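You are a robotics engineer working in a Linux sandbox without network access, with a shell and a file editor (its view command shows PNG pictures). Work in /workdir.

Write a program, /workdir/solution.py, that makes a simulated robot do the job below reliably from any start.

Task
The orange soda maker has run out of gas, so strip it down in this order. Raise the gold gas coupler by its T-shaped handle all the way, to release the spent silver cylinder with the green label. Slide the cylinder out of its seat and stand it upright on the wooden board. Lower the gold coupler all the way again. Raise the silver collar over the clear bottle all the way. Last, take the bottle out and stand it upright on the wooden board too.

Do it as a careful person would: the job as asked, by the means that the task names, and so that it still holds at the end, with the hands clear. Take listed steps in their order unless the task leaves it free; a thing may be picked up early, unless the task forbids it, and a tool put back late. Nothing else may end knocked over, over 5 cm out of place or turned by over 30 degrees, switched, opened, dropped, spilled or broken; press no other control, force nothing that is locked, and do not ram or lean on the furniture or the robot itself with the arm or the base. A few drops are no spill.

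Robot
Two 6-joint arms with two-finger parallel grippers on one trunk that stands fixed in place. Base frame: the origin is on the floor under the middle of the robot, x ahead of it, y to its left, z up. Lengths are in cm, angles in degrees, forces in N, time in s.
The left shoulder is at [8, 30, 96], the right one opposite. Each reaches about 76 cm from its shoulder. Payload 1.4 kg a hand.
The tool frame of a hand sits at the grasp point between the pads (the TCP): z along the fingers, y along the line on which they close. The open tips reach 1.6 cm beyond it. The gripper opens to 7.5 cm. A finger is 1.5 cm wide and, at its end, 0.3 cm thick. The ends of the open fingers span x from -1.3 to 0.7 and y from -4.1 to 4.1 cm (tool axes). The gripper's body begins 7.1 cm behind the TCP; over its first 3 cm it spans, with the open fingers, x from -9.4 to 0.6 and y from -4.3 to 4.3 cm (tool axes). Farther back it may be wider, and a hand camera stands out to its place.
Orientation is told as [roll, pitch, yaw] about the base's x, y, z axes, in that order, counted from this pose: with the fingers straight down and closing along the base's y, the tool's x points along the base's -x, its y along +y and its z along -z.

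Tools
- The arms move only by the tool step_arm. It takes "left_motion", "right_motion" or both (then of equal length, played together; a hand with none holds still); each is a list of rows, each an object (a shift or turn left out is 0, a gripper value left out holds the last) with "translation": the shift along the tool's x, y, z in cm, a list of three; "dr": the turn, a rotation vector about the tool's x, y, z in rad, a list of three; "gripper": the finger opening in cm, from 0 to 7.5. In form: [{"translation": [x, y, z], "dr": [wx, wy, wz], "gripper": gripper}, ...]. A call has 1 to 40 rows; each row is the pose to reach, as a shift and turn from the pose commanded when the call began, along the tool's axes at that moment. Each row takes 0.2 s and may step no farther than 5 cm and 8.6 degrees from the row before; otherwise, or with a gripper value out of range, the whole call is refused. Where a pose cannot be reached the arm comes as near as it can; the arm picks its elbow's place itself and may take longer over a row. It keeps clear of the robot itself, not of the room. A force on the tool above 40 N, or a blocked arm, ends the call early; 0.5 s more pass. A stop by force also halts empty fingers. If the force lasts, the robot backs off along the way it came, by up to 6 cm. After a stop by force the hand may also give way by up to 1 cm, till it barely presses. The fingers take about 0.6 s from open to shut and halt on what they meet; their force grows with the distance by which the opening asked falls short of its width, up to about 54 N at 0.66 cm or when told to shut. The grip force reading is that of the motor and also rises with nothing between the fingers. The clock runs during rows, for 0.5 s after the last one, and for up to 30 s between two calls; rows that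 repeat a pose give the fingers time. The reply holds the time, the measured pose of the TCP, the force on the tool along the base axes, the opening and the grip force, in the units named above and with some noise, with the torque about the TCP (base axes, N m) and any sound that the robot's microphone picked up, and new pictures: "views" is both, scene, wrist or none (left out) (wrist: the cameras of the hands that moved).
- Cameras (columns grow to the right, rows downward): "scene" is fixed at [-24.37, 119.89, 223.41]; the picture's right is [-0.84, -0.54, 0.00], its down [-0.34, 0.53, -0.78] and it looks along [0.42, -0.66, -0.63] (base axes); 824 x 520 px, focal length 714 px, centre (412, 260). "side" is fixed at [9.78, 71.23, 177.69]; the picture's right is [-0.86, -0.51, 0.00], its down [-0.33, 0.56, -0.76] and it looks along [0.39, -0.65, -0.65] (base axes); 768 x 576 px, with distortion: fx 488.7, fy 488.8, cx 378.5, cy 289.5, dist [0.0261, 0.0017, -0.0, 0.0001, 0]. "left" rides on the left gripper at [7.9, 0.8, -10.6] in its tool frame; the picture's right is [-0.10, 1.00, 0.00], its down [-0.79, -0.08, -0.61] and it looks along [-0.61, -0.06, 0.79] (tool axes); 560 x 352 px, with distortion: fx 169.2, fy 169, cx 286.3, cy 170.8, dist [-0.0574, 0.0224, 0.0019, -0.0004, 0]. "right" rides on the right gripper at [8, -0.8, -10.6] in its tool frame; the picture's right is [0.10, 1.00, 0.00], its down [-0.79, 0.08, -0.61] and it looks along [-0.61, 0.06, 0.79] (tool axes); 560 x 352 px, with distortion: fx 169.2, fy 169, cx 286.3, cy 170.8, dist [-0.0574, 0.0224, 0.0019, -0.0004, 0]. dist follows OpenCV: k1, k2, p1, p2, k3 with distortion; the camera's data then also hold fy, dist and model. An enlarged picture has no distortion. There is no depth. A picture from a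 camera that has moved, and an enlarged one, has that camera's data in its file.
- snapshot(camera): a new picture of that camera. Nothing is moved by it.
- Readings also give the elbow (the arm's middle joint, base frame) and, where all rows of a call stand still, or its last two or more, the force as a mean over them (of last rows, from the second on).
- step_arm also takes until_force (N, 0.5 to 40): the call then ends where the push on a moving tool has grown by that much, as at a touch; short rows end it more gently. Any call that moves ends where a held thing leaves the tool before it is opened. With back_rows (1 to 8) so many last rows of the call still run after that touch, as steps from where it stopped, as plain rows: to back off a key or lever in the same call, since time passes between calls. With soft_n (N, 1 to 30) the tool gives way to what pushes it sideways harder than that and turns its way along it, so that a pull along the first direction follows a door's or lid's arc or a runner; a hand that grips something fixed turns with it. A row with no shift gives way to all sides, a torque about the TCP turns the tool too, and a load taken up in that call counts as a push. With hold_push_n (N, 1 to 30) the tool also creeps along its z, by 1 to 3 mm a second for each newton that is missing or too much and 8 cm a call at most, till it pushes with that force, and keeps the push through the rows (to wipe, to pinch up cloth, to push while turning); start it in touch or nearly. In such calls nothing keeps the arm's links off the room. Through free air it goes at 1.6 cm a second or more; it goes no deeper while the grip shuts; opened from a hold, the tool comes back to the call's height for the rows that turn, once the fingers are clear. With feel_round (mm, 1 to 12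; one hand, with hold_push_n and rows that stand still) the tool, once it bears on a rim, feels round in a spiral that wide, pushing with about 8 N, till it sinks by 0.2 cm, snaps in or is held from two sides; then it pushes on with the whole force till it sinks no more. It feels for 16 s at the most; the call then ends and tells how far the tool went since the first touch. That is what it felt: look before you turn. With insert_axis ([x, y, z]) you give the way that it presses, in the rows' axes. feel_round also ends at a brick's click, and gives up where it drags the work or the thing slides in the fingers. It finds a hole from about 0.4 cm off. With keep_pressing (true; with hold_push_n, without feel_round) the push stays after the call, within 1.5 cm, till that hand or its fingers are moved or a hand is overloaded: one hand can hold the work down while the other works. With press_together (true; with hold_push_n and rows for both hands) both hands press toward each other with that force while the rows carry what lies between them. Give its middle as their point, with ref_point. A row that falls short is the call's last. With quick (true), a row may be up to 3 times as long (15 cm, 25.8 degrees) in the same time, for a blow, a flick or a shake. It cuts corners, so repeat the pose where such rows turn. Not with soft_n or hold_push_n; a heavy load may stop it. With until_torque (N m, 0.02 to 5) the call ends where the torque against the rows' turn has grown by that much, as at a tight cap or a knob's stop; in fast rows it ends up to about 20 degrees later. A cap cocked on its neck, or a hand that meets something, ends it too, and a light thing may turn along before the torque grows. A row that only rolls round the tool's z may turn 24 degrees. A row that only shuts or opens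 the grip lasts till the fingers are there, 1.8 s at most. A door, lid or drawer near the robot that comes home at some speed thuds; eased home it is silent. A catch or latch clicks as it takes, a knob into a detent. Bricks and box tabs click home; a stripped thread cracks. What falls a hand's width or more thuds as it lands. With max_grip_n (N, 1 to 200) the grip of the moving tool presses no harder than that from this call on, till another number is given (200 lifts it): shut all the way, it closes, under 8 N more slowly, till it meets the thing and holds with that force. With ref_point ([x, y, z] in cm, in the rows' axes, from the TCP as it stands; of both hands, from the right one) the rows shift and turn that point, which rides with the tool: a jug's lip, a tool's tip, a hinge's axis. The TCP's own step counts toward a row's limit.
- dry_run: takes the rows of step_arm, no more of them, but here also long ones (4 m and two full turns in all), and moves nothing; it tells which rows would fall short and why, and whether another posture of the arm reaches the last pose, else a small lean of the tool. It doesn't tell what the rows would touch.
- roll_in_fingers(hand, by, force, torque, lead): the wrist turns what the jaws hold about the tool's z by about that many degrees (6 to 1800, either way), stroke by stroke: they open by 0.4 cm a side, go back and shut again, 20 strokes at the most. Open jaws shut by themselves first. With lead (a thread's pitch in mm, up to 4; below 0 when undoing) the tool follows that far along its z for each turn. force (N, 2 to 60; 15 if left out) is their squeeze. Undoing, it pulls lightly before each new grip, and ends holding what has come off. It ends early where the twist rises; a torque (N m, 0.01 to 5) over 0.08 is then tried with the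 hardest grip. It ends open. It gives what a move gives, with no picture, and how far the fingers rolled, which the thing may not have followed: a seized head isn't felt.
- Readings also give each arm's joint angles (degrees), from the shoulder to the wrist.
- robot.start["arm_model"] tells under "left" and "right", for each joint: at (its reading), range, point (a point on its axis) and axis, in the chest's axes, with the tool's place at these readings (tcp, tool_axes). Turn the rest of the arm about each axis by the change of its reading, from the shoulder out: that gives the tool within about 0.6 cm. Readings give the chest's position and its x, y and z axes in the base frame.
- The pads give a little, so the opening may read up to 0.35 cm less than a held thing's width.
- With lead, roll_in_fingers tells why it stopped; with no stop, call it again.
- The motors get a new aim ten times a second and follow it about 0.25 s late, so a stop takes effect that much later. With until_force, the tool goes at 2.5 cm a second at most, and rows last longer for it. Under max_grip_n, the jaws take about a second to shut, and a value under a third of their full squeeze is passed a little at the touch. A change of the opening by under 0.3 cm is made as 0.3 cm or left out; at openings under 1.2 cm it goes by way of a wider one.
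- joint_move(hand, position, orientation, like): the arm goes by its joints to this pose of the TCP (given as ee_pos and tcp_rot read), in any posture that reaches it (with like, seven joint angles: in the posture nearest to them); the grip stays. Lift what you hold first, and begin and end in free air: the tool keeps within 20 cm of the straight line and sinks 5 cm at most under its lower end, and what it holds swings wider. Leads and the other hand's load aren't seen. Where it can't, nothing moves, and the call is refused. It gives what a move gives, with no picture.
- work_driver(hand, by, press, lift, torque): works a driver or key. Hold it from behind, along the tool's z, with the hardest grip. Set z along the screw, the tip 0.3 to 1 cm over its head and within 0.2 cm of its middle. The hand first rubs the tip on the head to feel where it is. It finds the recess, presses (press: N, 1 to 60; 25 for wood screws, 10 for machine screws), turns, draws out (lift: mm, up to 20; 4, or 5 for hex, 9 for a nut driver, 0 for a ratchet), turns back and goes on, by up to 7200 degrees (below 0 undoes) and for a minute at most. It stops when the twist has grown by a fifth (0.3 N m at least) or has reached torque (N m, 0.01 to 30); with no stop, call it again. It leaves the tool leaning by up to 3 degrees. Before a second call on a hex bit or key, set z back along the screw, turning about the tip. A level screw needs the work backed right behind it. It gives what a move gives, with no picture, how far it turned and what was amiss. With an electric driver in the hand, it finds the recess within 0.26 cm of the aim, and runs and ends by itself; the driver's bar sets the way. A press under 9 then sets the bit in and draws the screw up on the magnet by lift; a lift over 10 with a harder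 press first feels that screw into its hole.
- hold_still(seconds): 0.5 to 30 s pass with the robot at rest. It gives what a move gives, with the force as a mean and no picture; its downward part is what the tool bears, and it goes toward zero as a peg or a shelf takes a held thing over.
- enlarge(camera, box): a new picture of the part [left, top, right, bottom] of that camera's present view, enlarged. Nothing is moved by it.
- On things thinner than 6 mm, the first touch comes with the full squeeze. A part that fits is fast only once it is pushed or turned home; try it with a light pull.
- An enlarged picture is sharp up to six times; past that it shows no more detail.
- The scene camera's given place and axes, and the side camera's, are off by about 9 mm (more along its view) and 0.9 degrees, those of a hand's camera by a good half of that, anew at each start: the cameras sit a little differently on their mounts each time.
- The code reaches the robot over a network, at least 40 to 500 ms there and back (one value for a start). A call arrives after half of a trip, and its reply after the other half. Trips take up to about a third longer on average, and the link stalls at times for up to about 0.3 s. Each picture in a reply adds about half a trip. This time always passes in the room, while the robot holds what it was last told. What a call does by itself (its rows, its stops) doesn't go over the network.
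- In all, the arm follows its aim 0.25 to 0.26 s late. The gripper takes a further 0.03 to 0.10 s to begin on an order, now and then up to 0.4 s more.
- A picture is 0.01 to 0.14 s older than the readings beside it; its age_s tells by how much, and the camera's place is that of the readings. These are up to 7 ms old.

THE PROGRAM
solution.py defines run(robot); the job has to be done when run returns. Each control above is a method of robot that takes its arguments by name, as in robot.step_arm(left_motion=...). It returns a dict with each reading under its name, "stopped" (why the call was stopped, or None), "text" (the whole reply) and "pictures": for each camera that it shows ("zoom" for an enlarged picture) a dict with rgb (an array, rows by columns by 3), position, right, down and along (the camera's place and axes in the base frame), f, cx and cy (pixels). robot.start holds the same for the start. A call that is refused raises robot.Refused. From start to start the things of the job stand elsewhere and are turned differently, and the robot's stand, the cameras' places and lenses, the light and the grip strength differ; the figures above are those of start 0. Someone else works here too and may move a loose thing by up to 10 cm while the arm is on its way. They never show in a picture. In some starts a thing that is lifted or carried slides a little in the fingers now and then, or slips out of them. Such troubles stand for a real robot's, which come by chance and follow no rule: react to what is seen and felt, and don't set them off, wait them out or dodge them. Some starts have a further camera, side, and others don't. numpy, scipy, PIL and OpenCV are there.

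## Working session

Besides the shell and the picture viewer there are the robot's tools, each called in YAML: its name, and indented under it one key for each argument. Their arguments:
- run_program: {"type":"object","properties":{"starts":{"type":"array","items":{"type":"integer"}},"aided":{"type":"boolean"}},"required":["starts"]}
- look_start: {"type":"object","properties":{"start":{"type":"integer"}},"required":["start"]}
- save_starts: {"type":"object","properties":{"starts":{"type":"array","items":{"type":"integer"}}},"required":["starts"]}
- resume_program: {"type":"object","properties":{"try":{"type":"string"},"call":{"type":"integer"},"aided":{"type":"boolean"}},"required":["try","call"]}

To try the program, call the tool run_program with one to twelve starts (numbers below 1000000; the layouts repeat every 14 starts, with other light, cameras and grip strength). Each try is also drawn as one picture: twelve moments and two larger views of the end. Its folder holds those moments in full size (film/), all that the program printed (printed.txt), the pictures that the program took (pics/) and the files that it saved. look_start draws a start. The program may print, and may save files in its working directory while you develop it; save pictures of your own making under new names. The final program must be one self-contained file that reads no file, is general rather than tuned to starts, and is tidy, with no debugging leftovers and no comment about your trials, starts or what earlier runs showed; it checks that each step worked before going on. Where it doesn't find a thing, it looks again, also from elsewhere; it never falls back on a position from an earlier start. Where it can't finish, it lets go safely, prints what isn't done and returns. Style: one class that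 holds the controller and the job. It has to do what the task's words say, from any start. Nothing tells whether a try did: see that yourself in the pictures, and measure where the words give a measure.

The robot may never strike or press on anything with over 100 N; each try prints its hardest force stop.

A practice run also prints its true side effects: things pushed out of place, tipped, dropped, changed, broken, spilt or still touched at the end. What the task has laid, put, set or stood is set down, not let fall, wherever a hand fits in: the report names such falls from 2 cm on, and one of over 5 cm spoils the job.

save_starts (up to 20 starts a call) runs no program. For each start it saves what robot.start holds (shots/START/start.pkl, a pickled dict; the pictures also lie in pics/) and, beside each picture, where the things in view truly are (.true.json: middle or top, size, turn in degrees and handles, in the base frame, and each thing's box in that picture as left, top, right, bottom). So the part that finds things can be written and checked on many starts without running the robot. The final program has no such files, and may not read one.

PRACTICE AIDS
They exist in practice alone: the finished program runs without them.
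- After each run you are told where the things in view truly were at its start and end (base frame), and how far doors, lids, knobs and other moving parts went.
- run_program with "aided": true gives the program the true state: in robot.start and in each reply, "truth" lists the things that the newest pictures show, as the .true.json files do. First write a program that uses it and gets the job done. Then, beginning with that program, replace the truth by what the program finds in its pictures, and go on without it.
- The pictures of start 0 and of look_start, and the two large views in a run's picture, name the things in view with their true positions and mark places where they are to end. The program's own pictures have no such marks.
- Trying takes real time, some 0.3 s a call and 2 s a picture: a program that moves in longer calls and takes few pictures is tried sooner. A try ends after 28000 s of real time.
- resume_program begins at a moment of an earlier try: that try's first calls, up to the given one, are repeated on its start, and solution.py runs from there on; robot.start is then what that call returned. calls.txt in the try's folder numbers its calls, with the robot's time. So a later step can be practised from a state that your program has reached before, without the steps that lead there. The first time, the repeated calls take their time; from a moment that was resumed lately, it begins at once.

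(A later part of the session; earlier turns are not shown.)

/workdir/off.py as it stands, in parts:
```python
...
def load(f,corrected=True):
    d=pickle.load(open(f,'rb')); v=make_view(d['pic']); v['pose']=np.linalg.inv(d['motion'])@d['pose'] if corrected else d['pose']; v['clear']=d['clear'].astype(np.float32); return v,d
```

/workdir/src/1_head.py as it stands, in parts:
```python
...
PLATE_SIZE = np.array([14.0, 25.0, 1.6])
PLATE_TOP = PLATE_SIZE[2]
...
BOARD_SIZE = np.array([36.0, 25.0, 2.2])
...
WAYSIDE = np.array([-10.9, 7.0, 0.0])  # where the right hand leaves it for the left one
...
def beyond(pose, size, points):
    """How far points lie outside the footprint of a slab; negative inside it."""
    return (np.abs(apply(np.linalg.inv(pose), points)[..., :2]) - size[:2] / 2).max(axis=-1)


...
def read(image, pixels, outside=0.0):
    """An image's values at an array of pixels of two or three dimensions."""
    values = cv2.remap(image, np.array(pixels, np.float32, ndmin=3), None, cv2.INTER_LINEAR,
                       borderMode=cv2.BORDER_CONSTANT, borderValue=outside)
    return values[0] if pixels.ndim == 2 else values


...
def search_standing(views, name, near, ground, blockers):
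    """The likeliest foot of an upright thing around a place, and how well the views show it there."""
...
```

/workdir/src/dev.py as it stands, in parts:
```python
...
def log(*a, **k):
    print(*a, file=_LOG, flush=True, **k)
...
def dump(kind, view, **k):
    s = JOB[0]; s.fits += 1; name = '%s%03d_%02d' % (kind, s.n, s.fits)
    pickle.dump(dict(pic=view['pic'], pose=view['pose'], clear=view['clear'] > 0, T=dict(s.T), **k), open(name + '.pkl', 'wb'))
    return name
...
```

```bash
cd /workdir && sed -n 420,700p src/2_ctl.py; cat src/dev.py; cat rep.py; cat lg.sh
```

```text
                self.unpark(hand)
                self.set_fingers(hand, OPEN)
                yield [self.locate(hand, 2.0)]
            with suppress(Setback):
                yield [self.overview(hand)]
            self.park(hand)

    def find_board(self, views, least):
        """Take the board's pose from the view that shows it best, and tell how well that does."""
        for pose, quality in [search_board(view, self.scene()) for view in views]:
            if quality > least:
                self.board, least = pose, quality
        return least

    def survey(self):
        """See where the machine, the board and the things that have been handled now stand."""
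        self.unseen |= {name for name in self.standing if not self.seated(name)}
        board_fit, best = GOOD_FIT, {name: (self.standing[name], 0.0) for name in self.unseen}
        for views in self.lookouts():
            board_fit = self.find_board(views, board_fit)
            if board_fit == GOOD_FIT:
                continue
            for name, (foot, quality) in best.items():
                if quality < SURE:
                    found = search_standing(views, name, self.standing[name], self.ground, self.scene(name))
                    best[name] = found if found[1] > quality else (foot, quality)
            if all(quality >= SURE for _, quality in best.values()):
                break
        self.park(*self.SIDE)
        for name, (foot, quality) in best.items():
            if quality > LIKELY:
                self.standing[name] = foot
                self.unseen.remove(name)
        if self.seated("cylinder"):
            self.standing["cylinder"] = SEAT["cylinder"]
        if board_fit == GOOD_FIT:
            raise Setback("the board is not to be seen")
        if self.unseen:
            raise Setback(f"the {min(self.unseen)} is not to be seen standing")

    # ------------------------------------------------------------ the sliders

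    def grasp(self, hand, name, grip, way):
        """Go in along a way, stopping to look, and shut the fingers with a grip told from the thing."""
        self.set_fingers(hand, OPENING[name][0])
        for (distance, dip), doubt in zip(STOPS[name], (1.0, 0.4)):
            stop = frame(self.position(name) - distance * way) @ grip @ frame(rotation=turn(Y, dip))
            self.reach(hand, stop, within=(0.7, 0.9))
            self.look_at(hand, name, doubt)
        goal = frame(self.position(name)) @ grip
        self.way_out[hand] = (OPENING[name][1], grip[:3, :3].T @ way * -11)
        self.reach(hand, frame(-4.2 * way) @ goal, within=(0.3, 0.6), pace=2.0)
        self.reach(hand, goal, slack=1.1, pace=1.0)
        if abs(self.set_fingers(hand, 0, SQUEEZE.get(name, 200)) - WIDTH[name]) > 0.5:
            raise Setback(f"the fingers missed the {name}")

    def hold_column(self, hand):
        """Grasp the machine's column: straight on, unless the arm would have to stretch for that."""
        for yaw in -self.SIDE[hand] * np.arange(0, 21, 5):
            grip = frame(COLUMN_HOLD, hand_axes(yaw))
            if np.linalg.norm(self.from_shoulder(hand, apply(grip, -HAND_LENGTH * Z))) < WRIST_REACH:
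                break
        self.overview(hand)
        self.grasp(hand, "column", grip, heading(yaw, 0.15))

    def drive(self, hand, name, height, helper):
        """Drive the gripped slider to its stop by ever firmer strokes, and tell whether it was felt.

        The pull slants through the column's foot, and a helper holds against it.
        """
        sense, lever = (1 if height > 0 else -1), self.pose(hand)[:3, 3] - [-2.5, -2.5, 0]
        pull = sense * self.machine[:3, :3] @ (lever / lever[2])
        start, first = {each: self.read_pose(each) for each in self.SIDE}, self.raised[name]
        shares = np.array([0.25, 0.5, 0.75, 1, 1, 1, 1, 0.75, 0.5, 0.25, 0])
        force, gone, gain, at_stop = self.effort[name], 0.0, 0.0, False
        for _ in range(18):
            forces = 3 + shares * (force - 3)
            routes = {hand: [self.strained(hand, frame(sense * (gone + 1.5 * share) * Z) @ start[hand], size * pull)
                             for share, size in zip(shares, forces)]}
            if helper:
                routes[helper] = [self.strained(helper, start[helper], -size * pull - 2 * Z)
                                  for size in np.minimum(forces, 17 / self.sag(helper) - 2)]
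            with suppress(Setback):
                self.steer(routes, pace=4.5, spin=8.0)
            last_gain, gain = gain, sense * (self.read_pose(hand) - start[hand])[2, 3] - gone
            at_stop = gone > abs(height - first) - 0.6 and gain < max(0.15, last_gain / 2)
            gone += gain
            if at_stop or abs(self.reading[hand + "_grip_width"] - WIDTH[name]) > 0.6:
                break
            if gain > 0.5:
                self.effort[name] = force
            if gain < 1.0:
                force = min(force + 3, MOST_FORCE)
        self.raised[name] = first + sense * gone
        self.relax(*routes)
        return at_stop

    def move_slider(self, name, height):
        """Raise or lower a slider all the way by its handle, and see that it got there."""
        hand, grip, way = self.HANDLE[name]
        helper = next(other for other in self.SIDE if other != hand) if height > 0 else None
        if helper:
            self.hold_column(helper)
        self.overview(hand)
        self.grasp(hand, name, grip, way)
        at_stop = self.drive(hand, name, height, helper)
        self.let_go(hand)
        if helper:
            self.let_go(helper)
            self.park(helper)
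        if not at_stop or abs(self.find_slider(self.overview(hand), name) - height) > 0.9:
            raise Setback(f"the {name} stopped short")
        self.raised[name] = height

    # ------------------------------------------------------------ the loose things

    def pick(self, hand, name, yaw, dip=0.0):
        """Grasp a standing thing."""
        self.unseen.add(name)
        self.grasp(hand, name, frame(GRASP_HEIGHT[name] * Z, hand_axes(yaw, dip)), heading(yaw, 0.12))
        pose, foot = self.pose(hand), self.standing.pop(name)
        self.held[hand] = (name, np.linalg.inv(pose) @ frame(np.r_[pose[:2, 3], foot[2]]))
        self.find_held(hand)

    def holding(self, hand, foot, yaw):
        """The hand's pose, pointing along a yaw, that has the held thing upright with its foot at a place."""
        seat = self.held[hand][1]
        own_yaw = np.degrees(np.arctan2(seat[2, 1], seat[2, 0]))
        return frame(foot, turn(Z, yaw - own_yaw)) @ np.linalg.inv(seat)

    def foot(self, hand):
        return (self.pose(hand) @ self.held[hand][1])[:3, 3]

    def yaw(self, hand):
        x, y = self.pose(hand)[:2, 2]
        return np.degrees(np.arctan2(y, x))

    def weigh(self, hand, pose):
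        """Learn the held thing's weight from a move up and a move down, so that friction cancels."""
        name, misses = self.held[hand][0], []
        for rise in (1.0, -1.0):
            goal = frame(rise * Z) @ pose
            self.hop(hand, (goal, self.weight[name], 3))
            misses.append((goal - self.pose(hand))[2, 3])
        self.weight[name] += np.mean(misses) / self.sag(hand)

    def carry(self, hand, way, place, final_yaw):
        """Take the held thing's weight, lead its foot along a way and set it down gently on a place."""
        foot, yaw, weight = self.foot(hand), self.yaw(hand), self.weight[self.held[hand][0]]
        stages = [(self.holding(hand, foot, yaw), weight - 2, 5)] if self.load(hand) < weight - 4 else []
        way = np.array([foot, *way, place + 2 * Z])
        lengths = np.linalg.norm(np.diff(way, axis=0), axis=1)
        for point, length, share in zip(way[1:], lengths, np.cumsum(lengths) / lengths.sum()):
            count = 3 + int(length * min(0.5, (23 - 3 * len(lengths)) / lengths.sum()))
            stages.append((self.holding(hand, point, yaw + share * (final_yaw - yaw)), weight, count))
        final = self.holding(hand, place, final_yaw)
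        self.hop(hand, *stages, (frame(-Z) @ final, weight, 6), (final, -1.0, 6))

    def release(self, hand):
        """Right the thing that has been set down, and let go of it."""
        self.find_held(hand)
        self.hop(hand, (self.holding(hand, self.foot(hand), self.yaw(hand)), -1.0, 3))
        self.relax(hand)
        self.standing[self.held[hand][0]] = self.ground(self.foot(hand))
        self.let_go(hand)

    def carry_to_board(self, hand, way, slant):
        """Carry the held thing onto the board, and let go once the board is seen to be under it."""
        name = self.held[hand][0]
        for _ in range(3):
            place = self.place_for(name)
            self.carry(hand, way, place, self.facing(hand, place) + slant)
            self.find_board([self.fixed_view(camera) for camera in self.sight], CLOSE_FIT)
            if self.on_board(name, self.foot(hand)):
                break
            way = [np.r_[self.foot(hand)[:2], BOARD_SIZE[2] + 2]]
        self.release(hand)

    def unseat_cylinder(self, hand):
        """Lean the cylinder until its valve clears the coupler, and draw it up out of its cup."""
        yaw = self.facing(hand, SEAT["cylinder"]) + 43
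        self.overview(hand)
        self.pick(hand, "cylinder", yaw)
        foot, weight = self.foot(hand), self.weight["cylinder"]
        leaning = motion_of(turns(7, foot, [X])[0]) @ self.holding(hand, foot, yaw)
        self.reach(hand, leaning, pace=0.6, spin=2.0)
        outside = self.holding(hand, OUTSIDE, self.facing(hand, OUTSIDE) + 45)
        self.hop(hand, (leaning, weight - 2, 5), (frame([0, -1.3, 7.0]) @ leaning, weight, 9),
                 (frame([-3, -7, 7.0]) @ leaning, weight, 6), (frame(2 * Z) @ outside, weight, 5),
                 (outside, weight, 3))
        self.weigh(hand, outside)
        self.find_held(hand)

    def stand_cylinder(self):
        """Bring the cylinder one stage on: by the right hand to the wayside, by the left to the board."""
        foot = self.standing["cylinder"]
        if foot[1] > WAYSIDE[1] - 5:
            self.pick("left", "cylinder", self.facing("left", foot) - 30)
            foot = self.foot("left")
            self.carry_to_board("left", [[*foot[:2], 4.5], [foot[0], max(foot[1], 20), 4.5]], -42)
            return
        if self.seated("cylinder"):
            self.unseat_cylinder("right")
        else:
            self.pick("right", "cylinder", self.facing("right", foot) + 35)
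        foot = self.foot("right")
        self.carry("right", [[*foot[:2], 2.5], [WAYSIDE[0], foot[1] + 2, 2.0]], WAYSIDE, 65)
        self.release("right")

    def stand_bottle(self):
        """Draw the bottle out from under the collar, barely lifted, and carry it onto the board."""
        hand, foot = "left", self.standing["bottle"]
        yaw = -10 if foot[1] < PLATE_SIZE[1] / 2 else self.facing(hand, foot)
        self.overview(hand)
        self.pick(hand, "bottle", yaw, dip=-12)
        foot, weight = self.foot(hand), USUAL_WEIGHT["bottle"]
        x, y = min(foot[0], BOTTLE_OUT[0]), max(foot[1], BOTTLE_OUT[1])
        out = self.holding(hand, [x, y, BOTTLE_OUT[2]], yaw)
        self.hop(hand, (self.holding(hand, foot + 0.4 * Z, yaw), weight, 3),
                 (self.holding(hand, [x, y, foot[2] + 0.8], yaw), weight, 6), (out, weight, 2))
        self.weigh(hand, out)
        self.carry_to_board(hand, [[x, max(y, 16.0), BOTTLE_OUT[2] + 0.4]], 0)

    # ------------------------------------------------------------ the job

    def put_down(self, hand):
        """After a setback, stand the held thing on the nearest steady place, unless it has slipped out."""
        name, foot = self.held[hand][0], self.foot(hand)
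        if self.reading[hand + "_grip_width"] > WIDTH[name] - 1.0:
            lane = [[WAYSIDE[0], y, 0.0] for y in range(-20, 8)] if name == "cylinder" else []
            places = np.vstack([SEAT[name], *lane, self.board_places()])
            place = places[np.linalg.norm((places - foot)[:, :2], axis=1).argmin()]
            with suppress(Setback):
                if np.linalg.norm((place - foot)[:2]) > 1.5:
                    self.carry(hand, [np.r_[foot[:2], max(foot[2], place[2] + 1.5)]], place, self.yaw(hand))
                self.hop(hand, (self.holding(hand, place, self.yaw(hand)), -1.0, 8))
        self.standing[name] = self.ground(self.pose(hand)[:3, 3])

    def clear_hands(self):
        """Let go of whatever the hands hold, and move them out of the way."""
        for hand in list(self.way_out):
            if hand in self.held:
                self.put_down(hand)
            self.relax(hand)
            self.let_go(hand)
        self.park(*self.SIDE)

    def open_steps(self):
        """The steps that are still to be done, in their order."""
        placed_well = {name: name in self.standing and name not in self.unseen
                       and self.on_board(name, self.standing[name]) for name in SEAT}
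        if placed_well["cylinder"] and self.seated("bottle"):
            placed_well["cylinder"] = np.linalg.norm(self.standing["cylinder"] - self.place_for("cylinder")) < 7
        steps = [("raise the gas coupler", partial(self.move_slider, "coupler", TRAVEL["coupler"]),
                  self.seated("cylinder") and self.raised["coupler"] != TRAVEL["coupler"]),
                 ("stand the cylinder on the board", self.stand_cylinder, not placed_well["cylinder"]),
                 ("lower the gas coupler", partial(self.move_slider, "coupler", 0.0),
                  self.seated("cylinder") or self.raised["coupler"] != 0),
                 ("raise the collar", partial(self.move_slider, "collar", TRAVEL["collar"]),
                  self.raised["collar"] != TRAVEL["collar"]),
                 ("stand the bottle on the board", self.stand_bottle, not placed_well["bottle"])]
        return [(words, action) for words, action, needed in steps if needed]

    def run(self):
        self.steer({hand: [frame([30, 30 * side, 100], hand_axes(0, 90)), self.park_pose(hand)]
                    for hand, side in self.SIDE.items()})
        self.parked = set(self.SIDE)
        for _ in range(self.MOST_ROUNDS):
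            try:
                self.clear_hands()
                self.survey()
                steps = self.open_steps()
                if not steps:
                    print("The soda maker is stripped down.")
                    return
                steps[0][1]()
            except (Setback, self.robot.Refused) as setback:
                print("Setback:", setback)
        with suppress(Setback, self.robot.Refused):
            self.clear_hands()
        print("Not done:", "; ".join(words for words, _ in self.open_steps()))


# ======================= development only
import pickle, time, traceback
np.set_printoptions(precision=2, suppress=True, linewidth=190)
_LOG = open('log.txt', 'w')
def log(*a, **k):
    print(*a, file=_LOG, flush=True, **k)
def ypr(R): return Rotation.from_matrix(R @ turn(Y, 90).T).as_euler('ZYX', degrees=True).round(1)
def draw(view, solids, name):
    im = np.clip(np.exp(view['log']) - 15, 0, 255); im = (255 * (im / 255) ** .7).astype(np.uint8)
    im = cv2.resize(im, None, fx=2, fy=2, interpolation=cv2.INTER_CUBIC)
    P = outline(view, solids)[0]
    if len(P):
        for u, v in (project(view, P) * 2 + .5): cv2.circle(im, (int(u * 16), int(v * 16)), 12, (0, 255, 255), -1, cv2.LINE_AA, 4)
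    cv2.imwrite(name, im[:, :, ::-1], [cv2.IMWRITE_JPEG_QUALITY, 85])
_best_fit, _make_view, _search_standing, _search_board, _search_machine = best_fit, make_view, search_standing, search_board, search_machine
JOB = []
def make_view(pic): return dict(_make_view(pic), pic=pic)
def dump(kind, view, **k):
    s = JOB[0]; s.fits += 1; name = '%s%03d_%02d' % (kind, s.n, s.fits)
    pickle.dump(dict(pic=view['pic'], pose=view['pose'], clear=view['clear'] > 0, T=dict(s.T), **k), open(name + '.pkl', 'wb'))
    return name
def best_fit(view, solids, twists, blockers=()):
    t = time.process_time(); motion, share = _best_fit(view, solids, twists, blockers)
    eye = view['pose'][:3, 3] + 13 * view['pose'][:3, 2] if view['pose'][2, 3] < 50 else np.zeros(3)
    name = dump('fit', view, solids=solids, twists=twists, blockers=blockers, motion=motion, share=share)
    log('   %s share %.2f moved' % (name, share), (apply(motion, eye) - eye).round(1), np.degrees(rotvec(motion[:3, :3])).round(1), '%.1fs' % (time.process_time() - t))
    draw(view, placed(solids, motion), name + '.jpg')
    return motion, share
def search_standing(views, n, near, ground, blockers):
    t = time.process_time(); foot, q = _search_standing(views, n, near, ground, blockers); s = JOB[0]
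    for view in views: name = dump('thing', view, name=n, near=near, board=s.board, blockers=blockers, foot=foot, q=q, true=s.true_foot(n))
    log('   %s %s at' % (name, n), foot.round(1), 'q%.2f' % q, 'true', s.true_foot(n), '%.1fs' % (time.process_time() - t))
    return foot, q
def search_board(view, blockers):
    t = time.process_time(); b, q = _search_board(view, blockers); s = JOB[0]; T = s.T.get('wooden board')
    name = dump('board', view, blockers=blockers, board=b, q=q)
    log('   %s' % name, b[:2, 3].round(1), round(np.degrees(np.arctan2(b[1, 0], b[0, 0])) % 180), 'q%.2f' % q, 'true', s.rel(T['centre'])[:2].round(1) if T else '', round((T['yaw'] - s.T['soda maker']['yaw']) % 180) if T else '', '%.1fs' % (time.process_time() - t))
    return b, q
def search_machine(view):
    t = time.process_time(); p, q = _search_machine(view)
    log('   machine', p[:3, 3].round(1), np.degrees(rotvec(p[:3, :3])).round(1), 'q%.2f' % q, '%.1fs' % (time.process_time() - t), JOB[0].tru()[:30])
    return p, q
class Spy:
    def __init__(s, robot): s.r = robot; s.n = 0; s.T = {}; s.note(robot.start)
    def note(s, r):
        t = r.get('truth')
        if t: s.T.update({x['name']: x for x in (t if isinstance(t, list) else t['things'])})
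    def __getattr__(s, k):
        f = getattr(s.r, k)
        if k in ('start', 'Refused'): return f
        def g(**a):
            r = f(**a); s.n += 1; s.note(r); return r
        return g
class Dev(SodaMakerJob):
    fits = 0
    n = property(lambda s: s.robot.n); T = property(lambda s: s.robot.T)
    def __init__(s, robot):
        JOB.append(s); log('cameras', list(robot.start['pictures']), np.round(robot.start['pictures']['scene']['position'])); super().__init__(Spy(robot))
    def rel(s, p):
        m = s.T['soda maker']; return turn(Z, 180 - m['yaw']) @ (np.array(p) - m['centre'] + 18.5 * Z)
    def true_foot(s, n):
        k, h = {'cylinder': ('gas cylinder', 13.6), 'bottle': ('soda bottle', 11.25)}[n]
        return (s.rel(s.T[k]['centre']) - h * Z).round(1) if k in s.T and 'soda maker' in s.T else None
    def tru(s):
        T = s.T
        if 'soda maker' not in T: return ''
        return '| m%st%s y%s cp %s col %s cyl%st%s bot%st%s' % (np.array(T['soda maker']['centre'])[:2].round(1), T['soda maker']['tilt'], round(T['soda maker']['yaw'] % 360 - 180), T.get('gas coupler', {}).get('now'), T.get('soda maker collar', {}).get('now'), s.true_foot('cylinder'), T.get('gas cylinder', {}).get('tilt'), s.true_foot('bottle'), T.get('soda bottle', {}).get('tilt'))
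    def step(s, rows, **o):
        r = super().step(rows, **o)
        extra = [l[:250] for l in r['text'].split('\n') if not l.startswith(('time', 'left_', 'right_', 'chest', 'stopped', 'stops so', 'truth')) and 'joints allow' not in l and l.strip()]
        for hand in rows:
            P = s.pose(hand) if s.machine is not None else s.read_pose(hand); last = rows[hand][-1]
            lag = difference(s.read_pose(hand), s.aim[hand] @ frame(last.get('translation', [0, 0, 0]), Rotation.from_rotvec(last.get('dr', [0, 0, 0])).as_matrix()))
            log('%d %.0fs %s n%d' % (s.n, r['time'], hand[0], len(rows[hand])), P[:3, 3].round(1), ypr(P[:3, :3]).round().astype(int), 'lag', lag[:3].round(1), 'F%s w%.2f' % (np.array(r[hand + '_ft_force']).round().astype(int), r[hand + '_grip_width']), ('!! %s %s' % (r['stopped'] or '', extra or '')) if r['stopped'] or extra else '', s.tru())
        return r
def _trace(name):
    f = getattr(SodaMakerJob, name)
    def g(s, *a, **k):
        if name not in ('hop', 'find_held', 'look_at', 'weigh'): log('>>', name, *[x.round(1) if isinstance(x, np.ndarray) else round(x, 1) if isinstance(x, float) else x for x in a if isinstance(x, (str, float, int)) or (isinstance(x, np.ndarray) and x.ndim == 1 and name == 'carry')], '@%d' % s.n)
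        try: r = f(s, *a, **k)
        except Setback as e: log('!! setback in', name, e); raise
        if name == 'find_slider': log('   seen %.2f' % r, s.tru())
        if name == 'drive': log('   done drive', r, {k: round(v, 2) for k, v in s.raised.items()}, s.effort, s.tru())
        if name in ('release', 'pick', 'weigh', 'hop', 'put_down'): log('   done', name, {k: round(float(v), 1) for k, v in s.weight.items()} if name in ('weigh',) else '', *[s.foot(h).round(1) for h in s.held], s.tru())
        if name == 'look_at' and a[1] != 'column': log('   target', s.position(a[1]).round(1), 'err', s.error[a[0]].round(1))
        return r
    setattr(Dev, name, g)
for _n in ('grasp', 'drive', 'pick', 'release', 'weigh', 'hop', 'carry', 'put_down', 'survey', 'look_at', 'find_slider', 'find_machine', 'find_held', 'stand_cylinder', 'stand_bottle', 'move_slider'): _trace(_n)
def run(robot):
    try: Dev(robot).run()
    except Exception: log('!!', traceback.format_exc()); print('CRASH', traceback.format_exc()[-600:])
import re,sys,numpy as np
def vec(s): return np.array([float(v) for v in s.split()])
for d in sys.argv[1:]:
    L=open(d+'/log.txt').read().split('\n'); out=[d.split('/')[-1]]
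    phase=''; m0=None; last=None; touches=[]; shares=[]; strokes=0; tilts=[]
    for l in L:
        if l.startswith('cameras'): out.append(('2' if 'side' in l else '1')+'cam'+('L' if float(l.split('[')[-1].split()[1])>40 else 'R' if float(l.split('[')[-1].split()[1])<-40 else 'O'))
        if l.startswith('>>'):
            w=l.split(); 
            if w[1] in('grasp','drive','carry','release','survey','find_slider','put_down'): phase=w[1]+(':'+w[3][:3] if w[1] in('grasp','drive') else '')
            if w[1]=='drive': strokes=0
        m=re.search(r'\| m\[(.*?)\]t(\d+) y(-?\d+) cp (\S+) col (\S+) cyl\[(.*?)\]t(\d+) bot\[(.*?)\]t(\d+)',l)
        if m:
            p=vec(m[1])
            if m0 is None: m0=p
            if last is not None and np.linalg.norm(p-last)>.25 and not phase.startswith('drive'): touches.append('%s@%s:%.1f'%(phase,l.split()[0],np.linalg.norm(p-last)))
            last=p; yaw=m[3]
        if re.match(r'\d+ \d+s ',l) and phase.startswith('drive'): strokes+=1
        f=re.match(r'\s+(fit\S+) share (\S+)',l)
        if f: shares.append((float(f[2]),f[1]))
        if 'done drive' in l: out.append('%s%s'%('' if 'True' in l else 'FAIL', re.findall(r"\{'coupler': ([\d.]+), 'collar': ([\d.]+)\}",l.replace('np.float64',''))[-1][int(phase.endswith('col'))].replace('.0','N')))
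        if 'done release' in l and m: out.append('rel[%s]'%','.join((m[6] if 'stand_bottle' not in '\n'.join(L[:L.index(l)]) else m[8]).split()))
        if 'done weigh' in l: out.append('w'+'/'.join(re.findall(r': (-?[\d.]+)',l.split('}')[0])))
        t=re.match(r'\s+thing\S+ (\w+) at \[(.*?)\] q(\S+) true \[(.*?)\]',l)
        if t and (float(t[3])<.68 or np.linalg.norm(vec(t[2])-vec(t[4]))>1.2): out.append('%s q%s e%.1f'%(t[1][:3],t[3],np.linalg.norm(vec(t[2])-vec(t[4]))))
        if l.startswith('!! setback in') and ('move_slider' in l or 'stand_' in l or 'survey' in l): out.append('SETBACK('+l[14:60]+')')
    print(' '.join(out),'| moved',(last-m0).round(1) if last is not None else '','yaw',yaw if last is not None else '','| low',[ '%s:%.2f'%(b[3:6],a) for a,b in sorted(shares)[:3]],'| touch',touches)
# usage: lg.sh dir [grep pattern] [width]
grep -E "${2:-.}" $1/log.txt | grep -v '^  File\|^    [a-z~^]*[.^~(:]\|^    raise\|^    return\|Traceback' | sed 's/  */ /g; s/\[ /[/g; s/ \]/]/g; s/\. / /g; s/\.\]/]/g; s/np.float64//g; s/; the commanded pose is now the measured one//' | cut -c1-${3:-200}
```

View /workdir/start0/pics/000_side.png

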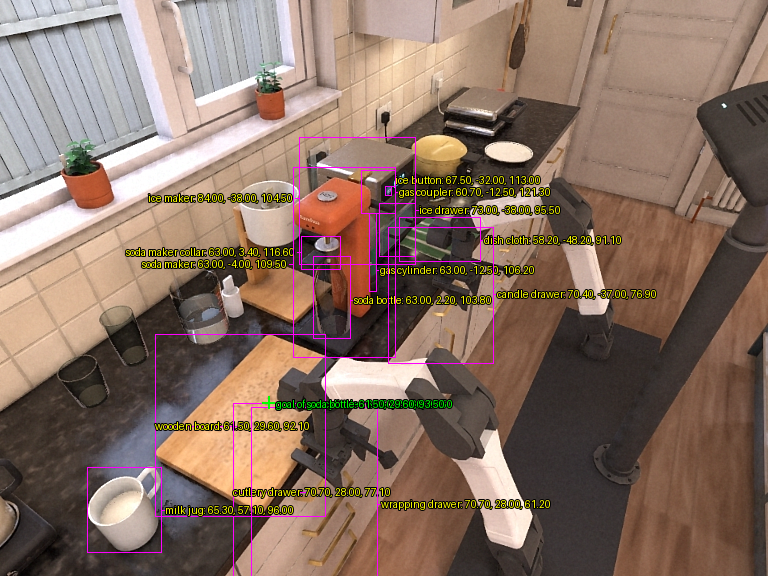

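```bash
cd /workdir && ls runs | tail -45 | tr '\n' ' '; echo; cat off.py; cat > st1.py <<'E'
import re,glob,numpy as np,pickle
def vec(s): return np.array([float(v) for v in s.split()])
R=[]
for d in sorted(glob.glob('runs/02[2-8]*')):
    try: L=open(d+'/log.txt').read().split('\n')
    except: continue
    for l in L:
        t=re.match(r'\s+(thing\S+) (\w+) at \[(.*?)\] q(\S+) true \[(.*?)\]',l)
        if t:
            p=pickle.load(open(d+'/'+t[1]+'.pkl','rb'))
            R.append((d[5:],t[1],t[2],'fixed' if p['pose'][2,3]>45 else 'hand',float(t[4]),np.linalg.norm(vec(t[3])-vec(t[5])),np.linalg.norm(vec(t[3])-p['near'])))
for kind in('fixed','hand'):
  for n in('cylinder','bottle'):
    r=[x for x in R if x[3]==kind and x[2]==n]
    if not r: continue
    print(kind,n,len(r),'q pct',np.percentile([x[4] for x in r],[0,5,25,50,100]).round(2),'err pct',np.percentile([x[5] for x in r],[50,90,100]).round(1))
    for x in r:
        if x[4]<.7 or x[5]>1.3 or x[6]>2: print('   ',x[0],x[1],'q%.2f err %.1f from expected %.1f'%x[4:])
E
python3 st1.py
```

```text
017_start1 018_start1 018_start4 019_start1 019_start4 020_start4 021_start4 022_start1 022_start4 023_start0 023_start2 023_start3 023_start5 023_start6 023_start7 023_start8 023_start9 024_start3 024_start9 025_start3 025_start9 026_start10 026_start11 026_start12 026_start13 026_start7 026_start8 027_start14 027_start15 027_start16 027_start21 027_start22 027_start25 028_start17 028_start18 028_start19 028_start20 028_start23 028_start24 028_start26 028_start27 028_start28 028_start29 028_start30 028_start31 
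exec(open('/workdir/src/1_head.py').read())
import pickle,glob,sys
np.set_printoptions(precision=2,suppress=True,linewidth=200)
def load(f,corrected=True):
    d=pickle.load(open(f,'rb')); v=make_view(d['pic']); v['pose']=np.linalg.inv(d['motion'])@d['pose'] if corrected else d['pose']; v['clear']=d['clear'].astype(np.float32); return v,d
fixed cylinder 182 q pct [0.64 0.69 0.73 0.78 0.98] err pct [ 0.3  0.6 13.6]
    024_start3 thing086_23 q0.77 err 7.5 from expected 10.0
    024_start3 thing086_24 q0.90 err 0.1 from expected 2.8
    024_start3 thing118_35 q0.94 err 13.6 from expected 13.1
    024_start3 thing126_42 q0.96 err 11.3 from expected 11.3
    024_start3 thing126_43 q0.88 err 0.1 from expected 13.7
    024_start3 thing149_50 q0.98 err 0.2 from expected 11.9
    024_start3 thing149_51 q0.91 err 0.1 from expected 12.1
    024_start3 thing169_59 q0.97 err 0.2 from expected 2.2
    024_start3 thing169_60 q0.86 err 0.2 from expected 2.3
    024_start9 thing123_37 q0.80 err 0.7 from expected 2.2
    025_start3 thing198_62 q0.69 err 0.5 from expected 0.3
    027_start21 thing098_39 q0.69 err 0.1 from expected 1.5
    027_start21 thing193_75 q0.68 err 0.1 from expected 0.2
    027_start22 thing100_39 q0.69 err 0.3 from expected 0.7
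    027_start22 thing125_49 q0.68 err 0.4 from expected 0.2
    027_start22 thing173_62 q0.69 err 0.4 from expected 0.2
    028_start20 thing174_62 q0.69 err 0.4 from expected 0.2
    028_start26 thing120_49 q0.66 err 0.3 from expected 0.2
    028_start29 thing099_39 q0.66 err 0.7 from expected 0.8
    028_start29 thing130_58 q0.65 err 0.2 from expected 3.7
    028_start29 thing185_83 q0.65 err 0.4 from expected 1.5
    028_start29 thing194_93 q0.65 err 0.6 from expected 8.3
    028_start29 thing223_114 q0.64 err 0.4 from expected 3.2
    028_start29 thing253_132 q0.64 err 0.6 from expected 3.0
fixed bottle 32 q pct [0.7  0.75 0.86 0.86 0.9 ] err pct [0.3 0.5 0.8]
    028_start29 thing223_112 q0.86 err 0.4 from expected 3.2
hand cylinder 15 q pct [0.35 0.44 0.55 0.64 0.76] err pct [ 3.1  7.9 10.5]
    028_start29 thing101_42 q0.64 err 3.1 from expected 1.7
    028_start29 thing103_45 q0.53 err 2.0 from expected 1.4
    028_start29 thing106_48 q0.76 err 3.6 from expected 4.0
    028_start29 thing132_61 q0.64 err 2.5 from expected 4.1
    028_start29 thing134_64 q0.52 err 1.3 from expected 3.0
    028_start29 thing137_67 q0.59 err 10.5 from expected 7.0
    028_start29 thing139_70 q0.66 err 1.4 from expected 2.2
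    028_start29 thing187_86 q0.67 err 7.7 from expected 7.3
    028_start29 thing196_96 q0.58 err 7.9 from expected 0.5
    028_start29 thing198_99 q0.48 err 2.1 from expected 9.8
    028_start29 thing202_102 q0.73 err 3.1 from expected 6.5
    028_start29 thing225_117 q0.68 err 3.6 from expected 5.0
    028_start29 thing255_135 q0.63 err 3.4 from expected 0.2
    028_start29 thing257_138 q0.35 err 2.8 from expected 4.9
    028_start29 thing260_141 q0.74 err 3.1 from expected 5.0
```

```bash
cd /workdir && sh lg.sh runs/024_start3 'thing|>> (survey|stand|carry|put)|setback|done rel' 170 | head -50; ls runs/028_start29/ | grep -v pkl | head -20; python3 rep.py runs/028* | cut -c1-260
```

```text
>> survey @1
>> survey @56
>> stand_cylinder @58
80 145s r n28 [-1 -12 32] [58 -13 -7] lag [-7.3 -5.1 -8.7] F[1 1 0] w0.00 !! stopped in row 15 (right hand): the held thing left the tool | m[62.5 -10]t0 y-3 cp 5.2 col 4
!! setback in hop stopped in row 15 (right hand): the held thing left the tool
!! setback in stand_cylinder stopped in row 15 (right hand): the held thing left the tool
>> put_down right @80
>> survey @84
 thing086_23 cylinder at [-2.4 -1.3 1.6] q0.77 true [-0.2 -8.5 1.6] 0.3s
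 thing086_24 cylinder at [-0.1 -8.5 1.6] q0.90 true [-0.2 -8.5 1.6] 0.3s
>> stand_cylinder @86
>> carry right [-10.9 7 0] 65 @109
 done release | m[62.4 -10]t0 y-4 cp 5.19 col 4.5 cyl[-11.7 7.3 -0]t0 bot[-0 6.2 1.5]t0
>> survey @116
 thing118_35 cylinder at [-2 -2.1 1.6] q0.94 true [-11.7 7.3 -0] 0.3s
 thing118_36 cylinder at [-11.8 7.4 0] q0.88 true [-11.7 7.3 -0] 0.4s
>> stand_cylinder @118
!! setback in find_standing the cylinder does not stand where it was
!! setback in grasp the cylinder does not stand where it was
!! setback in pick the cylinder does not stand where it was
!! setback in stand_cylinder the cylinder does not stand where it was
>> survey @124
 thing126_42 cylinder at [-0.7 9.2 1.6] q0.96 true [-11.7 7.3 -0] 0.3s
 thing126_43 cylinder at [-11.8 7.4 0] q0.88 true [-11.7 7.3 -0] 0.3s
>> stand_cylinder @126
!! setback in grasp the fingers missed the cylinder
!! setback in pick the fingers missed the cylinder
!! setback in stand_cylinder the fingers missed the cylinder
>> survey @147
 thing149_50 cylinder at [-13.6 6.6 0] q0.98 true [-13.7 6.8 -0] 0.3s
 thing149_51 cylinder at [-13.8 6.7 0] q0.91 true [-13.7 6.8 -0] 0.4s
>> stand_cylinder @149
>> carry left [0.2 40.1 2.2] -34.0 @162
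163 283s l n39 [-15.8 6.6 27.2] [-56 -8 7] lag [20.3 31.2 -11.6] F[0 1 1] w1.70 !! stopped in row 10 (left hand): the held thing left the tool | m[63.8 -10.5]t0 y-8 cp 5.
!! setback in hop stopped in row 10 (left hand): the held thing left the tool
!! setback in carry stopped in row 10 (left hand): the held thing left the tool
!! setback in stand_cylinder stopped in row 10 (left hand): the held thing left the tool
>> put_down left @163
>> survey @167
 thing169_59 cylinder at [-14.8 6.9 0] q0.97 true [-15 7 -0] 0.4s
 thing169_60 cylinder at [-15 6.8 0] q0.86 true [-15 7 -0] 0.4s
>> stand_cylinder @169
>> carry left [0.2 40 2.2] -34.0 @182
 done release | m[63.8 -10.5]t0 y-8 cp 5.19 col 4.5 cyl[-0.4 40 2.2]t0 bot[1.2 5.5 1.5]t0
>> survey @191
 thing193_71 cylinder at [-0.6 39.8 2.2] q0.81 true [-0.4 40 2.2] 0.4s
 thing193_72 cylinder at [-0.5 39.8 2.2] q0.89 true [-0.4 40 2.2] 0.4s
>> survey @217
 thing219_81 cylinder at [-1 39.2 2.2] q0.81 true [-0.8 39.5 2.2] 0.5s
 thing219_82 cylinder at [-1 39.2 2.2] q0.89 true [-0.8 39.5 2.2] 0.4s
calls.txt
film
film.png
fit004_01.jpg
fit005_02.jpg
fit008_05.jpg
fit011_06.jpg
fit013_07.jpg
fit019_08.jpg
fit022_09.jpg
fit024_10.jpg
fit047_11.jpg
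fit049_12.jpg
fit050_13.jpg
fit053_16.jpg
fit055_17.jpg
fit058_18.jpg
fit062_19.jpg
fit068_20.jpg
fit070_21.jpg
028_start17 2camR 21N w12.8/2.1 rel[-11.3,6.9,-0.] SETBACK(stand_cylinder stopped in row 11 (left hand): ) rel[3.3,40.2,2.2] 21N 27N w12.8/2.3 rel[-6.7,26.2,2.2] | moved [-0.2  1.7] yaw 1 | low ['153:0.43', '148:0.48', '049:0.52'] | touch []
028_start18 2camO 21N w12.9/2.1 rel[-11.4,6.9,-0.] rel[0.1,40.2,2.2] 21N 24N w12.9/2.6 rel[-9.2,26.9,2.2] | moved [0.3 0.8] yaw 0 | low ['046:0.51', '127:0.56', '052:0.59'] | touch []
028_start19 2camO 24N w12.5/2.1 rel[-11.6,7.2,-0.] rel[4.2,40.2,2.2] 24N SETBACK(move_slider the right hand's camera does not s) 18N w12.5/2.3 rel[-7.4,25.,2.2] | moved [0.2 0.2] yaw -2 | low ['132:0.35', '142:0.49', '144:0.51'] | touch []
028_start20 2camL 18N w12.9/2.1 rel[-11.3,6.8,-0.] rel[3.1,40.5,2.2] 18N 27N w12.9/2.3 rel[-6.6,26.5,2.2] | moved [-0.1  1. ] yaw 2 | low ['135:0.50', '124:0.53', '104:0.54'] | touch []
028_start23 2camR 24N w12.7/2.1 rel[-11.,6.4,-0.] rel[5.3,39.7,2.2] 24N 27N w12.7/2.0 rel[-7.3,24.7,2.2] | moved [0.4 0.4] yaw -1 | low ['190:0.47', '131:0.51', '129:0.53'] | touch []
028_start24 2camO 27N w12.9/2.1 rel[-11.4,7.2,-0.] rel[-1.4,39.,2.2] 27N 21N SETBACK(stand_bottle stopped in row 1 (left hand): the) w12.9/2.5 rel[-7.,23.3,2.2] | moved [ 0.4 -0.1] yaw -2 | low ['136:0.55', '131:0.56', '206:0.56'] | touch []
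028_start26 2camL 21N w12.9/2.1 rel[-11.,6.9,-0.] rel[2.3,40.6,2.2] 21N cyl q0.66 e0.3 15N w12.9/2.3 rel[-7.3,24.7,2.2] | moved [0.9 0.5] yaw 1 | low ['126:0.53', '128:0.53', '076:0.55'] | touch []
028_start27 2camL 24N w12.8/2.1 rel[-11.,6.6,-0.] rel[0.8,39.5,2.2] 24N 24N w12.8/2.6 rel[-4.,23.9,2.2] | moved [0.3 0.7] yaw -1 | low ['103:0.53', '120:0.54', '047:0.57'] | touch []
028_start28 2camO 21N w12.6/2.1 rel[-10.9,6.5,-0.] rel[3.,39.1,2.2] 21N 18N w12.6/2.4 rel[-6.4,25.1,2.2] | moved [0.8 0.5] yaw -1 | low ['119:0.54', '045:0.55', '020:0.58'] | touch []
028_start29 2camL 27N w12.4/2.1 rel[-11.1,6.9,-0.] rel[8.5,40.3,2.2] cyl q0.66 e0.7 cyl q0.64 e3.1 cyl q0.53 e2.0 cyl q0.76 e3.6 27N cyl q0.65 e0.2 cyl q0.64 e2.5 cyl q0.52 e1.3 cyl q0.59 e10.5 cyl q0.66 e1.4 24N cyl q0.65 e0.4 cyl q0.67 e7.7 SETBACK(stand_cyl
028_start30 2camO 21N w12.6/2.1 rel[-11.1,6.9,-0.] rel[4.1,38.7,2.2] 21N 15N w12.6/2.6 rel[-6.6,25.9,2.2] | moved [0.5 0.1] yaw -2 | low ['132:0.52', '108:0.53', '023:0.55'] | touch []
028_start31 2camL 21N w13.1/2.1 rel[-11.2,7.,-0.] rel[4.4,40.3,2.2] 21N 30N w13.1/2.5 rel[-7.,27.4,2.2] | moved [0.3 0.9] yaw 4 | low ['126:0.48', '046:0.53', '123:0.53'] | touch []
```

```bash
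cd /workdir && cat > t27.py <<'E'
exec(open('off.py').read())
from multiprocessing import Pool
def ground_for(board):
    def g(points):
        points=np.array(points,float)
        points[...,2]=np.maximum(PLATE_TOP*(beyond(np.eye(4),PLATE_SIZE,points)<0),BOARD_SIZE[2]*(beyond(board,BOARD_SIZE,points)<0)); return points
    return g
def one(dr):
    out=[]; seen=set()
    for f in sorted(glob.glob(dr+'/thing*.pkl')):
        v,d=load(f,False)
        if v['pose'][2,3]<45 or d['true'] is None: continue
        cam='scene' if v['pose'][2,3]>105 else 'side'
        key=(cam,d['name'],tuple(np.round(d['true']/3)))
        if key in seen: continue
        seen.add(key)
        foot,q=search_standing([v],d['name'],d['near'],ground_for(d['board']),d['blockers'])
        where='way' if d['true'][1]<15 else 'board'
        # absent: search at the other place
        other=np.array([4,40,2.2]) if where=='way' else WAYSIDE
        if d['name']=='cylinder':
            f2,q2=search_standing([v],d['name'],other,ground_for(d['board']),d['blockers']); dd=np.linalg.norm(f2-other)
        else: q2=dd=np.nan
        out.append((dr[5:],f[-12:-4],cam,v['pose'][:3,3].round(),d['name'],where,q,np.linalg.norm(foot-d['true']),q2,dd))
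    return out
if __name__=='__main__':
    R=sum(Pool(2).map(one,sorted(glob.glob('runs/02[678]*'))),[])
    pickle.dump(R,open('t27.pkl','wb'))
    for cam in('scene','side'):
      for n,w in(('cylinder','way'),('cylinder','board'),('bottle','board')):
        r=[x for x in R if x[2]==cam and x[4]==n and x[5]==w]
        if not r: continue
        print(cam,n,w,len(r),'q',np.percentile([x[6] for x in r],[0,10,50,100]).round(2),'err',np.percentile([x[7] for x in r],[50,90,100]).round(1),'absent q',np.percentile([x[8] for x in r],[0,50,90,100]).round(2))
        for x in r:
            if cam=='scene' and (x[6]<.62 or x[7]>1.3): print('    ',x[0],x[1],x[3],'q%.2f e%.1f'%x[6:8])
E
time python3 t27.py
```

```text
scene cylinder way 22 q [0.63 0.65 0.73 0.77] err [0.2 0.4 0.4] absent q [0.17 0.24 0.3  0.37]
scene cylinder board 33 q [0.58 0.6  0.67 0.78] err [0.3 0.5 0.8] absent q [0.25 0.41 0.44 0.47]
     026_start10 ng117_38 [-30.   5. 121.] q0.59 e0.5
     026_start10 ng200_61 [-30.   5. 121.] q0.61 e0.5
     028_start20 ng101_38 [-24.  11. 120.] q0.60 e0.0
     028_start20 ng127_48 [-24.  12. 120.] q0.60 e0.3
     028_start20 ng174_61 [-23.  11. 120.] q0.58 e0.3
scene bottle board 21 q [0.76 0.78 0.81 0.83] err [0.4 0.6 0.8] absent q [nan nan nan nan]
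side cylinder way 18 q [0.64 0.72 0.74 0.77] err [0.2 0.3 0.5] absent q [0.18 0.21 0.27 0.34]
side cylinder board 23 q [0.66 0.69 0.72 0.79] err [0.4 0.6 0.7] absent q [0.37 0.42 0.44 0.47]
side bottle board 16 q [0.77 0.79 0.81 0.83] err [0.3 0.6 0.7] absent q [nan nan nan nan]
real	0m56.344s
user	1m39.987s
sys	0m2.802s
```

```bash
cd /workdir && cat > st2.py <<'E'
import re,glob,numpy as np,collections
np.set_printoptions(precision=2,suppress=True,linewidth=200)
def vec(s): return np.array([float(v) for v in s.split()])
R=collections.defaultdict(list)
for d in sorted(glob.glob('runs/02[678]*')):
    L=open(d+'/log.txt').read().split('\n'); key=None
    for l in L:
        if l.startswith('>> grasp'): w=l.split(); key=(w[2],w[3]); k=0
        elif l.startswith('>>'): key=None
        f=re.match(r'\s+(fit\S+) share (\S+) moved \[(.*?)\] \[(.*?)\]',l)
        if f and key and k<2:
            R[key+(k,)].append((float(f[2]),*vec(f[3]),*vec(f[4]),d[5:],f[1])); k+=1
for key in sorted(R):
    a=np.array([r[:7] for r in R[key]])
    print(key,len(a),'share',np.percentile(a[:,0],[0,10,50]),'mean',a[:,1:].mean(0),'sd',a[:,1:].std(0),'max',np.abs(a[:,1:]).max(0))
for key in sorted(R):
    if key[1]=='column' and key[0]=='right' and key[2]==0:
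        for r,r2 in zip(R[key],R[key[:2]+(1,)]): print(r[7:],np.array(r[:7]),np.array(r2[:7]))
E
python3 st2.py
```

```text
('left', 'bottle', 0) 26 share [0.62 0.66 0.75] mean [-0.57 -0.05 -0.26 -1.21 -0.43  0.59] sd [0.55 0.3  0.38 1.08 0.49 0.44] max [1.8 0.8 1.4 3.4 1.4 1.5]
('left', 'bottle', 1) 26 share [0.59 0.65 0.75] mean [-0.07  0.15  0.02 -0.18  0.08  0.51] sd [0.08 0.1  0.09 0.12 0.31 0.18] max [0.2 0.3 0.2 0.4 0.7 0.8]
('left', 'collar', 0) 24 share [0.6  0.65 0.7 ] mean [-0.5  -0.13 -0.13  0.67 -0.35  0.93] sd [0.37 0.42 0.67 0.46 1.06 0.52] max [1.3 1.1 2.  1.8 2.2 2.2]
('left', 'collar', 1) 24 share [0.58 0.63 0.67] mean [-0.18 -0.2   0.01 -0.43 -0.31 -0.17] sd [0.07 0.18 0.16 0.46 0.1  0.18] max [0.3 0.6 0.3 1.3 0.5 0.6]
('left', 'column', 0) 24 share [0.55 0.6  0.65] mean [ 0.07  0.61  0.14 -0.68 -0.14 -1.14] sd [0.48 0.51 0.46 0.78 0.92 1.2 ] max [1.1 1.6 1.1 3.  2.8 3.5]
('left', 'column', 1) 24 share [0.51 0.58 0.68] mean [-0.12 -0.17 -0.27 -0.61  0.07  0.59] sd [0.23 0.44 0.21 0.5  0.61 0.7 ] max [0.5 1.  0.8 1.5 1.3 2. ]
('left', 'cylinder', 0) 27 share [0.38 0.68 0.74] mean [-0.32  0.48 -0.26  0.33 -0.67  0.  ] sd [0.38 0.47 0.49 0.87 0.68 0.  ] max [1.8 1.6 1.6 2.6 1.9 0. ]
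('left', 'cylinder', 1) 26 share [0.68 0.7  0.8 ] mean [ 0.05 -0.07  0.12 -0.02  0.22  0.  ] sd [0.11 0.21 0.27 0.6  0.28 0.  ] max [0.3 0.6 0.7 1.6 0.7 0. ]
('right', 'column', 0) 25 share [0.48 0.53 0.58] mean [ 0.22 -0.01  0.17  2.48  1.73 -1.9 ] sd [0.47 0.46 0.47 1.28 1.56 1.73] max [1.1 1.  1.  5.2 4.9 4.8]
('right', 'column', 1) 25 share [0.35 0.48 0.54] mean [-0.52 -0.6  -0.15  0.12 -0.41 -0.38] sd [0.31 0.42 0.18 0.86 0.72 0.28] max [1.2 1.1 0.4 2.2 1.9 1.2]
('right', 'coupler', 0) 48 share [0.56 0.58 0.67] mean [-0.54 -0.44 -0.51 -0.39 -0.52  0.37] sd [0.37 0.44 0.39 0.76 0.56 0.67] max [1.5 1.3 1.3 2.  1.6 2.3]
('right', 'coupler', 1) 48 share [0.53 0.58 0.66] mean [ 0.01  0.26  0.05 -0.01  0.09 -0.09] sd [0.13 0.28 0.06 0.41 0.29 0.45] max [0.4 1.1 0.2 1.  1.  1.4]
('right', 'cylinder', 0) 26 share [0.58 0.67 0.71] mean [-0.24 -0.59 -0.28  0.1  -0.94  0.22] sd [0.23 0.23 0.4  0.6  0.45 0.49] max [1.2 1.1 1.  1.2 1.8 1.4]
('right', 'cylinder', 1) 26 share [0.58 0.63 0.67] mean [-0.22  0.18  0.18 -0.61  0.1  -0.69] sd [0.36 0.16 0.33 0.71 0.43 1.33] max [0.8 0.5 0.8 1.6 0.7 3.3]
('026_start10', 'fit152_51') [ 0.65 -0.5  -0.1  -0.1   3.    0.2  -1.2 ] [ 0.52 -0.5  -0.5  -0.3   0.2  -0.6  -0.3 ]
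('026_start11', 'fit195_69') [ 0.59 -0.1   0.2  -0.3   3.3   2.1  -2.2 ] [ 0.52 -0.   -0.8  -0.4   0.9  -0.7  -0.4 ]
('026_start12', 'fit178_60') [ 0.61 -0.2   0.4  -0.    0.9   0.4  -1.6 ] [ 0.6 -1.2 -0.1 -0.2  1.3 -1.  -0.3]
('026_start13', 'fit158_51') [ 0.58 -0.3  -0.1  -0.1   1.2  -0.5  -1.5 ] [ 0.72 -0.6  -0.   -0.4   0.1  -0.4   0.2 ]
('026_start7', 'fit153_51') [ 0.65  0.8   0.5   0.2   2.4   2.5  -1.8 ] [ 0.62 -0.8  -0.9  -0.2  -0.6  -0.5  -0.5 ]
('026_start8', 'fit175_61') [ 0.58  0.3  -0.2   0.4   4.4   1.6  -1.9 ] [ 0.57 -0.7  -0.4  -0.1  -0.5  -0.9  -0.3 ]
('027_start14', 'fit132_51') [ 0.59  0.5   0.7   1.   -0.3   1.9  -3.8 ] [ 0.53 -0.5  -0.8  -0.2   0.1  -0.5  -0.6 ]
('027_start15', 'fit129_51') [ 0.54  0.9  -0.4   0.8   3.2   4.   -2.6 ] [ 0.5 -0.9 -0.8 -0.3 -1.1 -0.2 -0.5]
('027_start16', 'fit135_51') [ 0.6  0.4 -0.   0.   3.7  2.7 -1.5] [ 0.46 -0.5  -0.8  -0.3  -1.    1.   -0.1 ]
('027_start21', 'fit130_51') [ 0.63  0.1  -1.   -0.5   1.6  -0.9   2.9 ] [ 0.67 -0.4   0.2  -0.2   1.1  -0.4  -0.9 ]
('027_start22', 'fit131_51') [ 0.6  0.9 -0.1  0.8  0.1  1.6 -1.1] [ 0.75 -0.6  -0.4  -0.2  -0.5  -1.9  -0.1 ]
('027_start25', 'fit131_51') [ 0.58 -0.5  -0.3   0.1   2.5   0.   -0.4 ] [ 0.62 -0.5  -0.1  -0.2   0.5  -1.4  -0.3 ]
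('028_start17', 'fit151_60') [ 0.58  0.7   0.5   0.1   3.8   3.2  -3.9 ] [ 0.43 -0.6  -1.1  -0.1  -1.5   0.1  -0.2 ]
('028_start18', 'fit127_51') [ 0.56  0.3  -0.7   0.3   0.9   2.2  -1.4 ] [ 0.64 -0.3  -0.4  -0.4  -0.4  -0.6  -0.5 ]
('028_start19', 'fit130_51') [ 0.54  1.1  -0.5   0.9   2.    4.9  -1.4 ] [ 0.35 -0.9  -0.6   0.2  -1.   -0.1  -0.1 ]
('028_start19', 'fit142_60') [ 0.49  0.5  -0.3   0.6   1.6   2.5  -2.4 ] [ 0.51  0.1  -0.8  -0.2   0.8   0.8   0.1 ]
('028_start20', 'fit133_51') [ 0.56  0.4   0.    0.3   2.9   1.7  -1.6 ] [ 0.5 -0.7 -0.6  0.1 -0.1 -1.  -0.4]
('028_start23', 'fit129_51') [ 0.53  0.4   0.2  -0.1   3.7   2.7  -4.1 ] [ 0.51 -0.   -1.1   0.3   0.6   0.8  -0.2 ]
('028_start24', 'fit134_51') [ 0.58 -0.6   0.6  -0.9   2.9   0.4  -3.3 ] [ 0.55 -0.3  -0.9  -0.1   0.   -0.9  -0.3 ]
('028_start26', 'fit126_51') [ 0.53  0.2   0.1   0.5   3.5   3.6  -2.7 ] [ 0.53 -0.6  -1.   -0.1   1.1   0.1  -0.5 ]
('028_start27', 'fit129_51') [ 0.59 -0.5  -0.1  -0.1   2.3  -0.3  -1.1 ] [ 0.57 -0.4  -0.5  -0.   -0.1  -1.2  -0.4 ]
('028_start28', 'fit128_51') [ 0.58  0.    0.2   0.    2.    2.7  -4.8 ] [ 0.59 -0.7  -1.   -0.1  -0.6  -0.9  -0.5 ]
('028_start29', 'fit146_72') [ 0.62  0.3  -0.8  -0.4   2.4  -1.3   2.4 ] [ 0.69 -0.1   0.5  -0.1   0.7   0.4  -1.2 ]
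('028_start30', 'fit130_51') [ 0.57  0.4   0.   -0.1   2.9   2.4  -3.3 ] [ 0.52 -0.3  -1.1   0.1   0.8   0.6  -0.5 ]
('028_start31', 'fit126_51') [ 0.48 -0.    0.9   0.9   5.2   2.9  -3.2 ] [ 0.54 -0.9  -0.9  -0.3   2.2  -0.8  -0.6 ]
```

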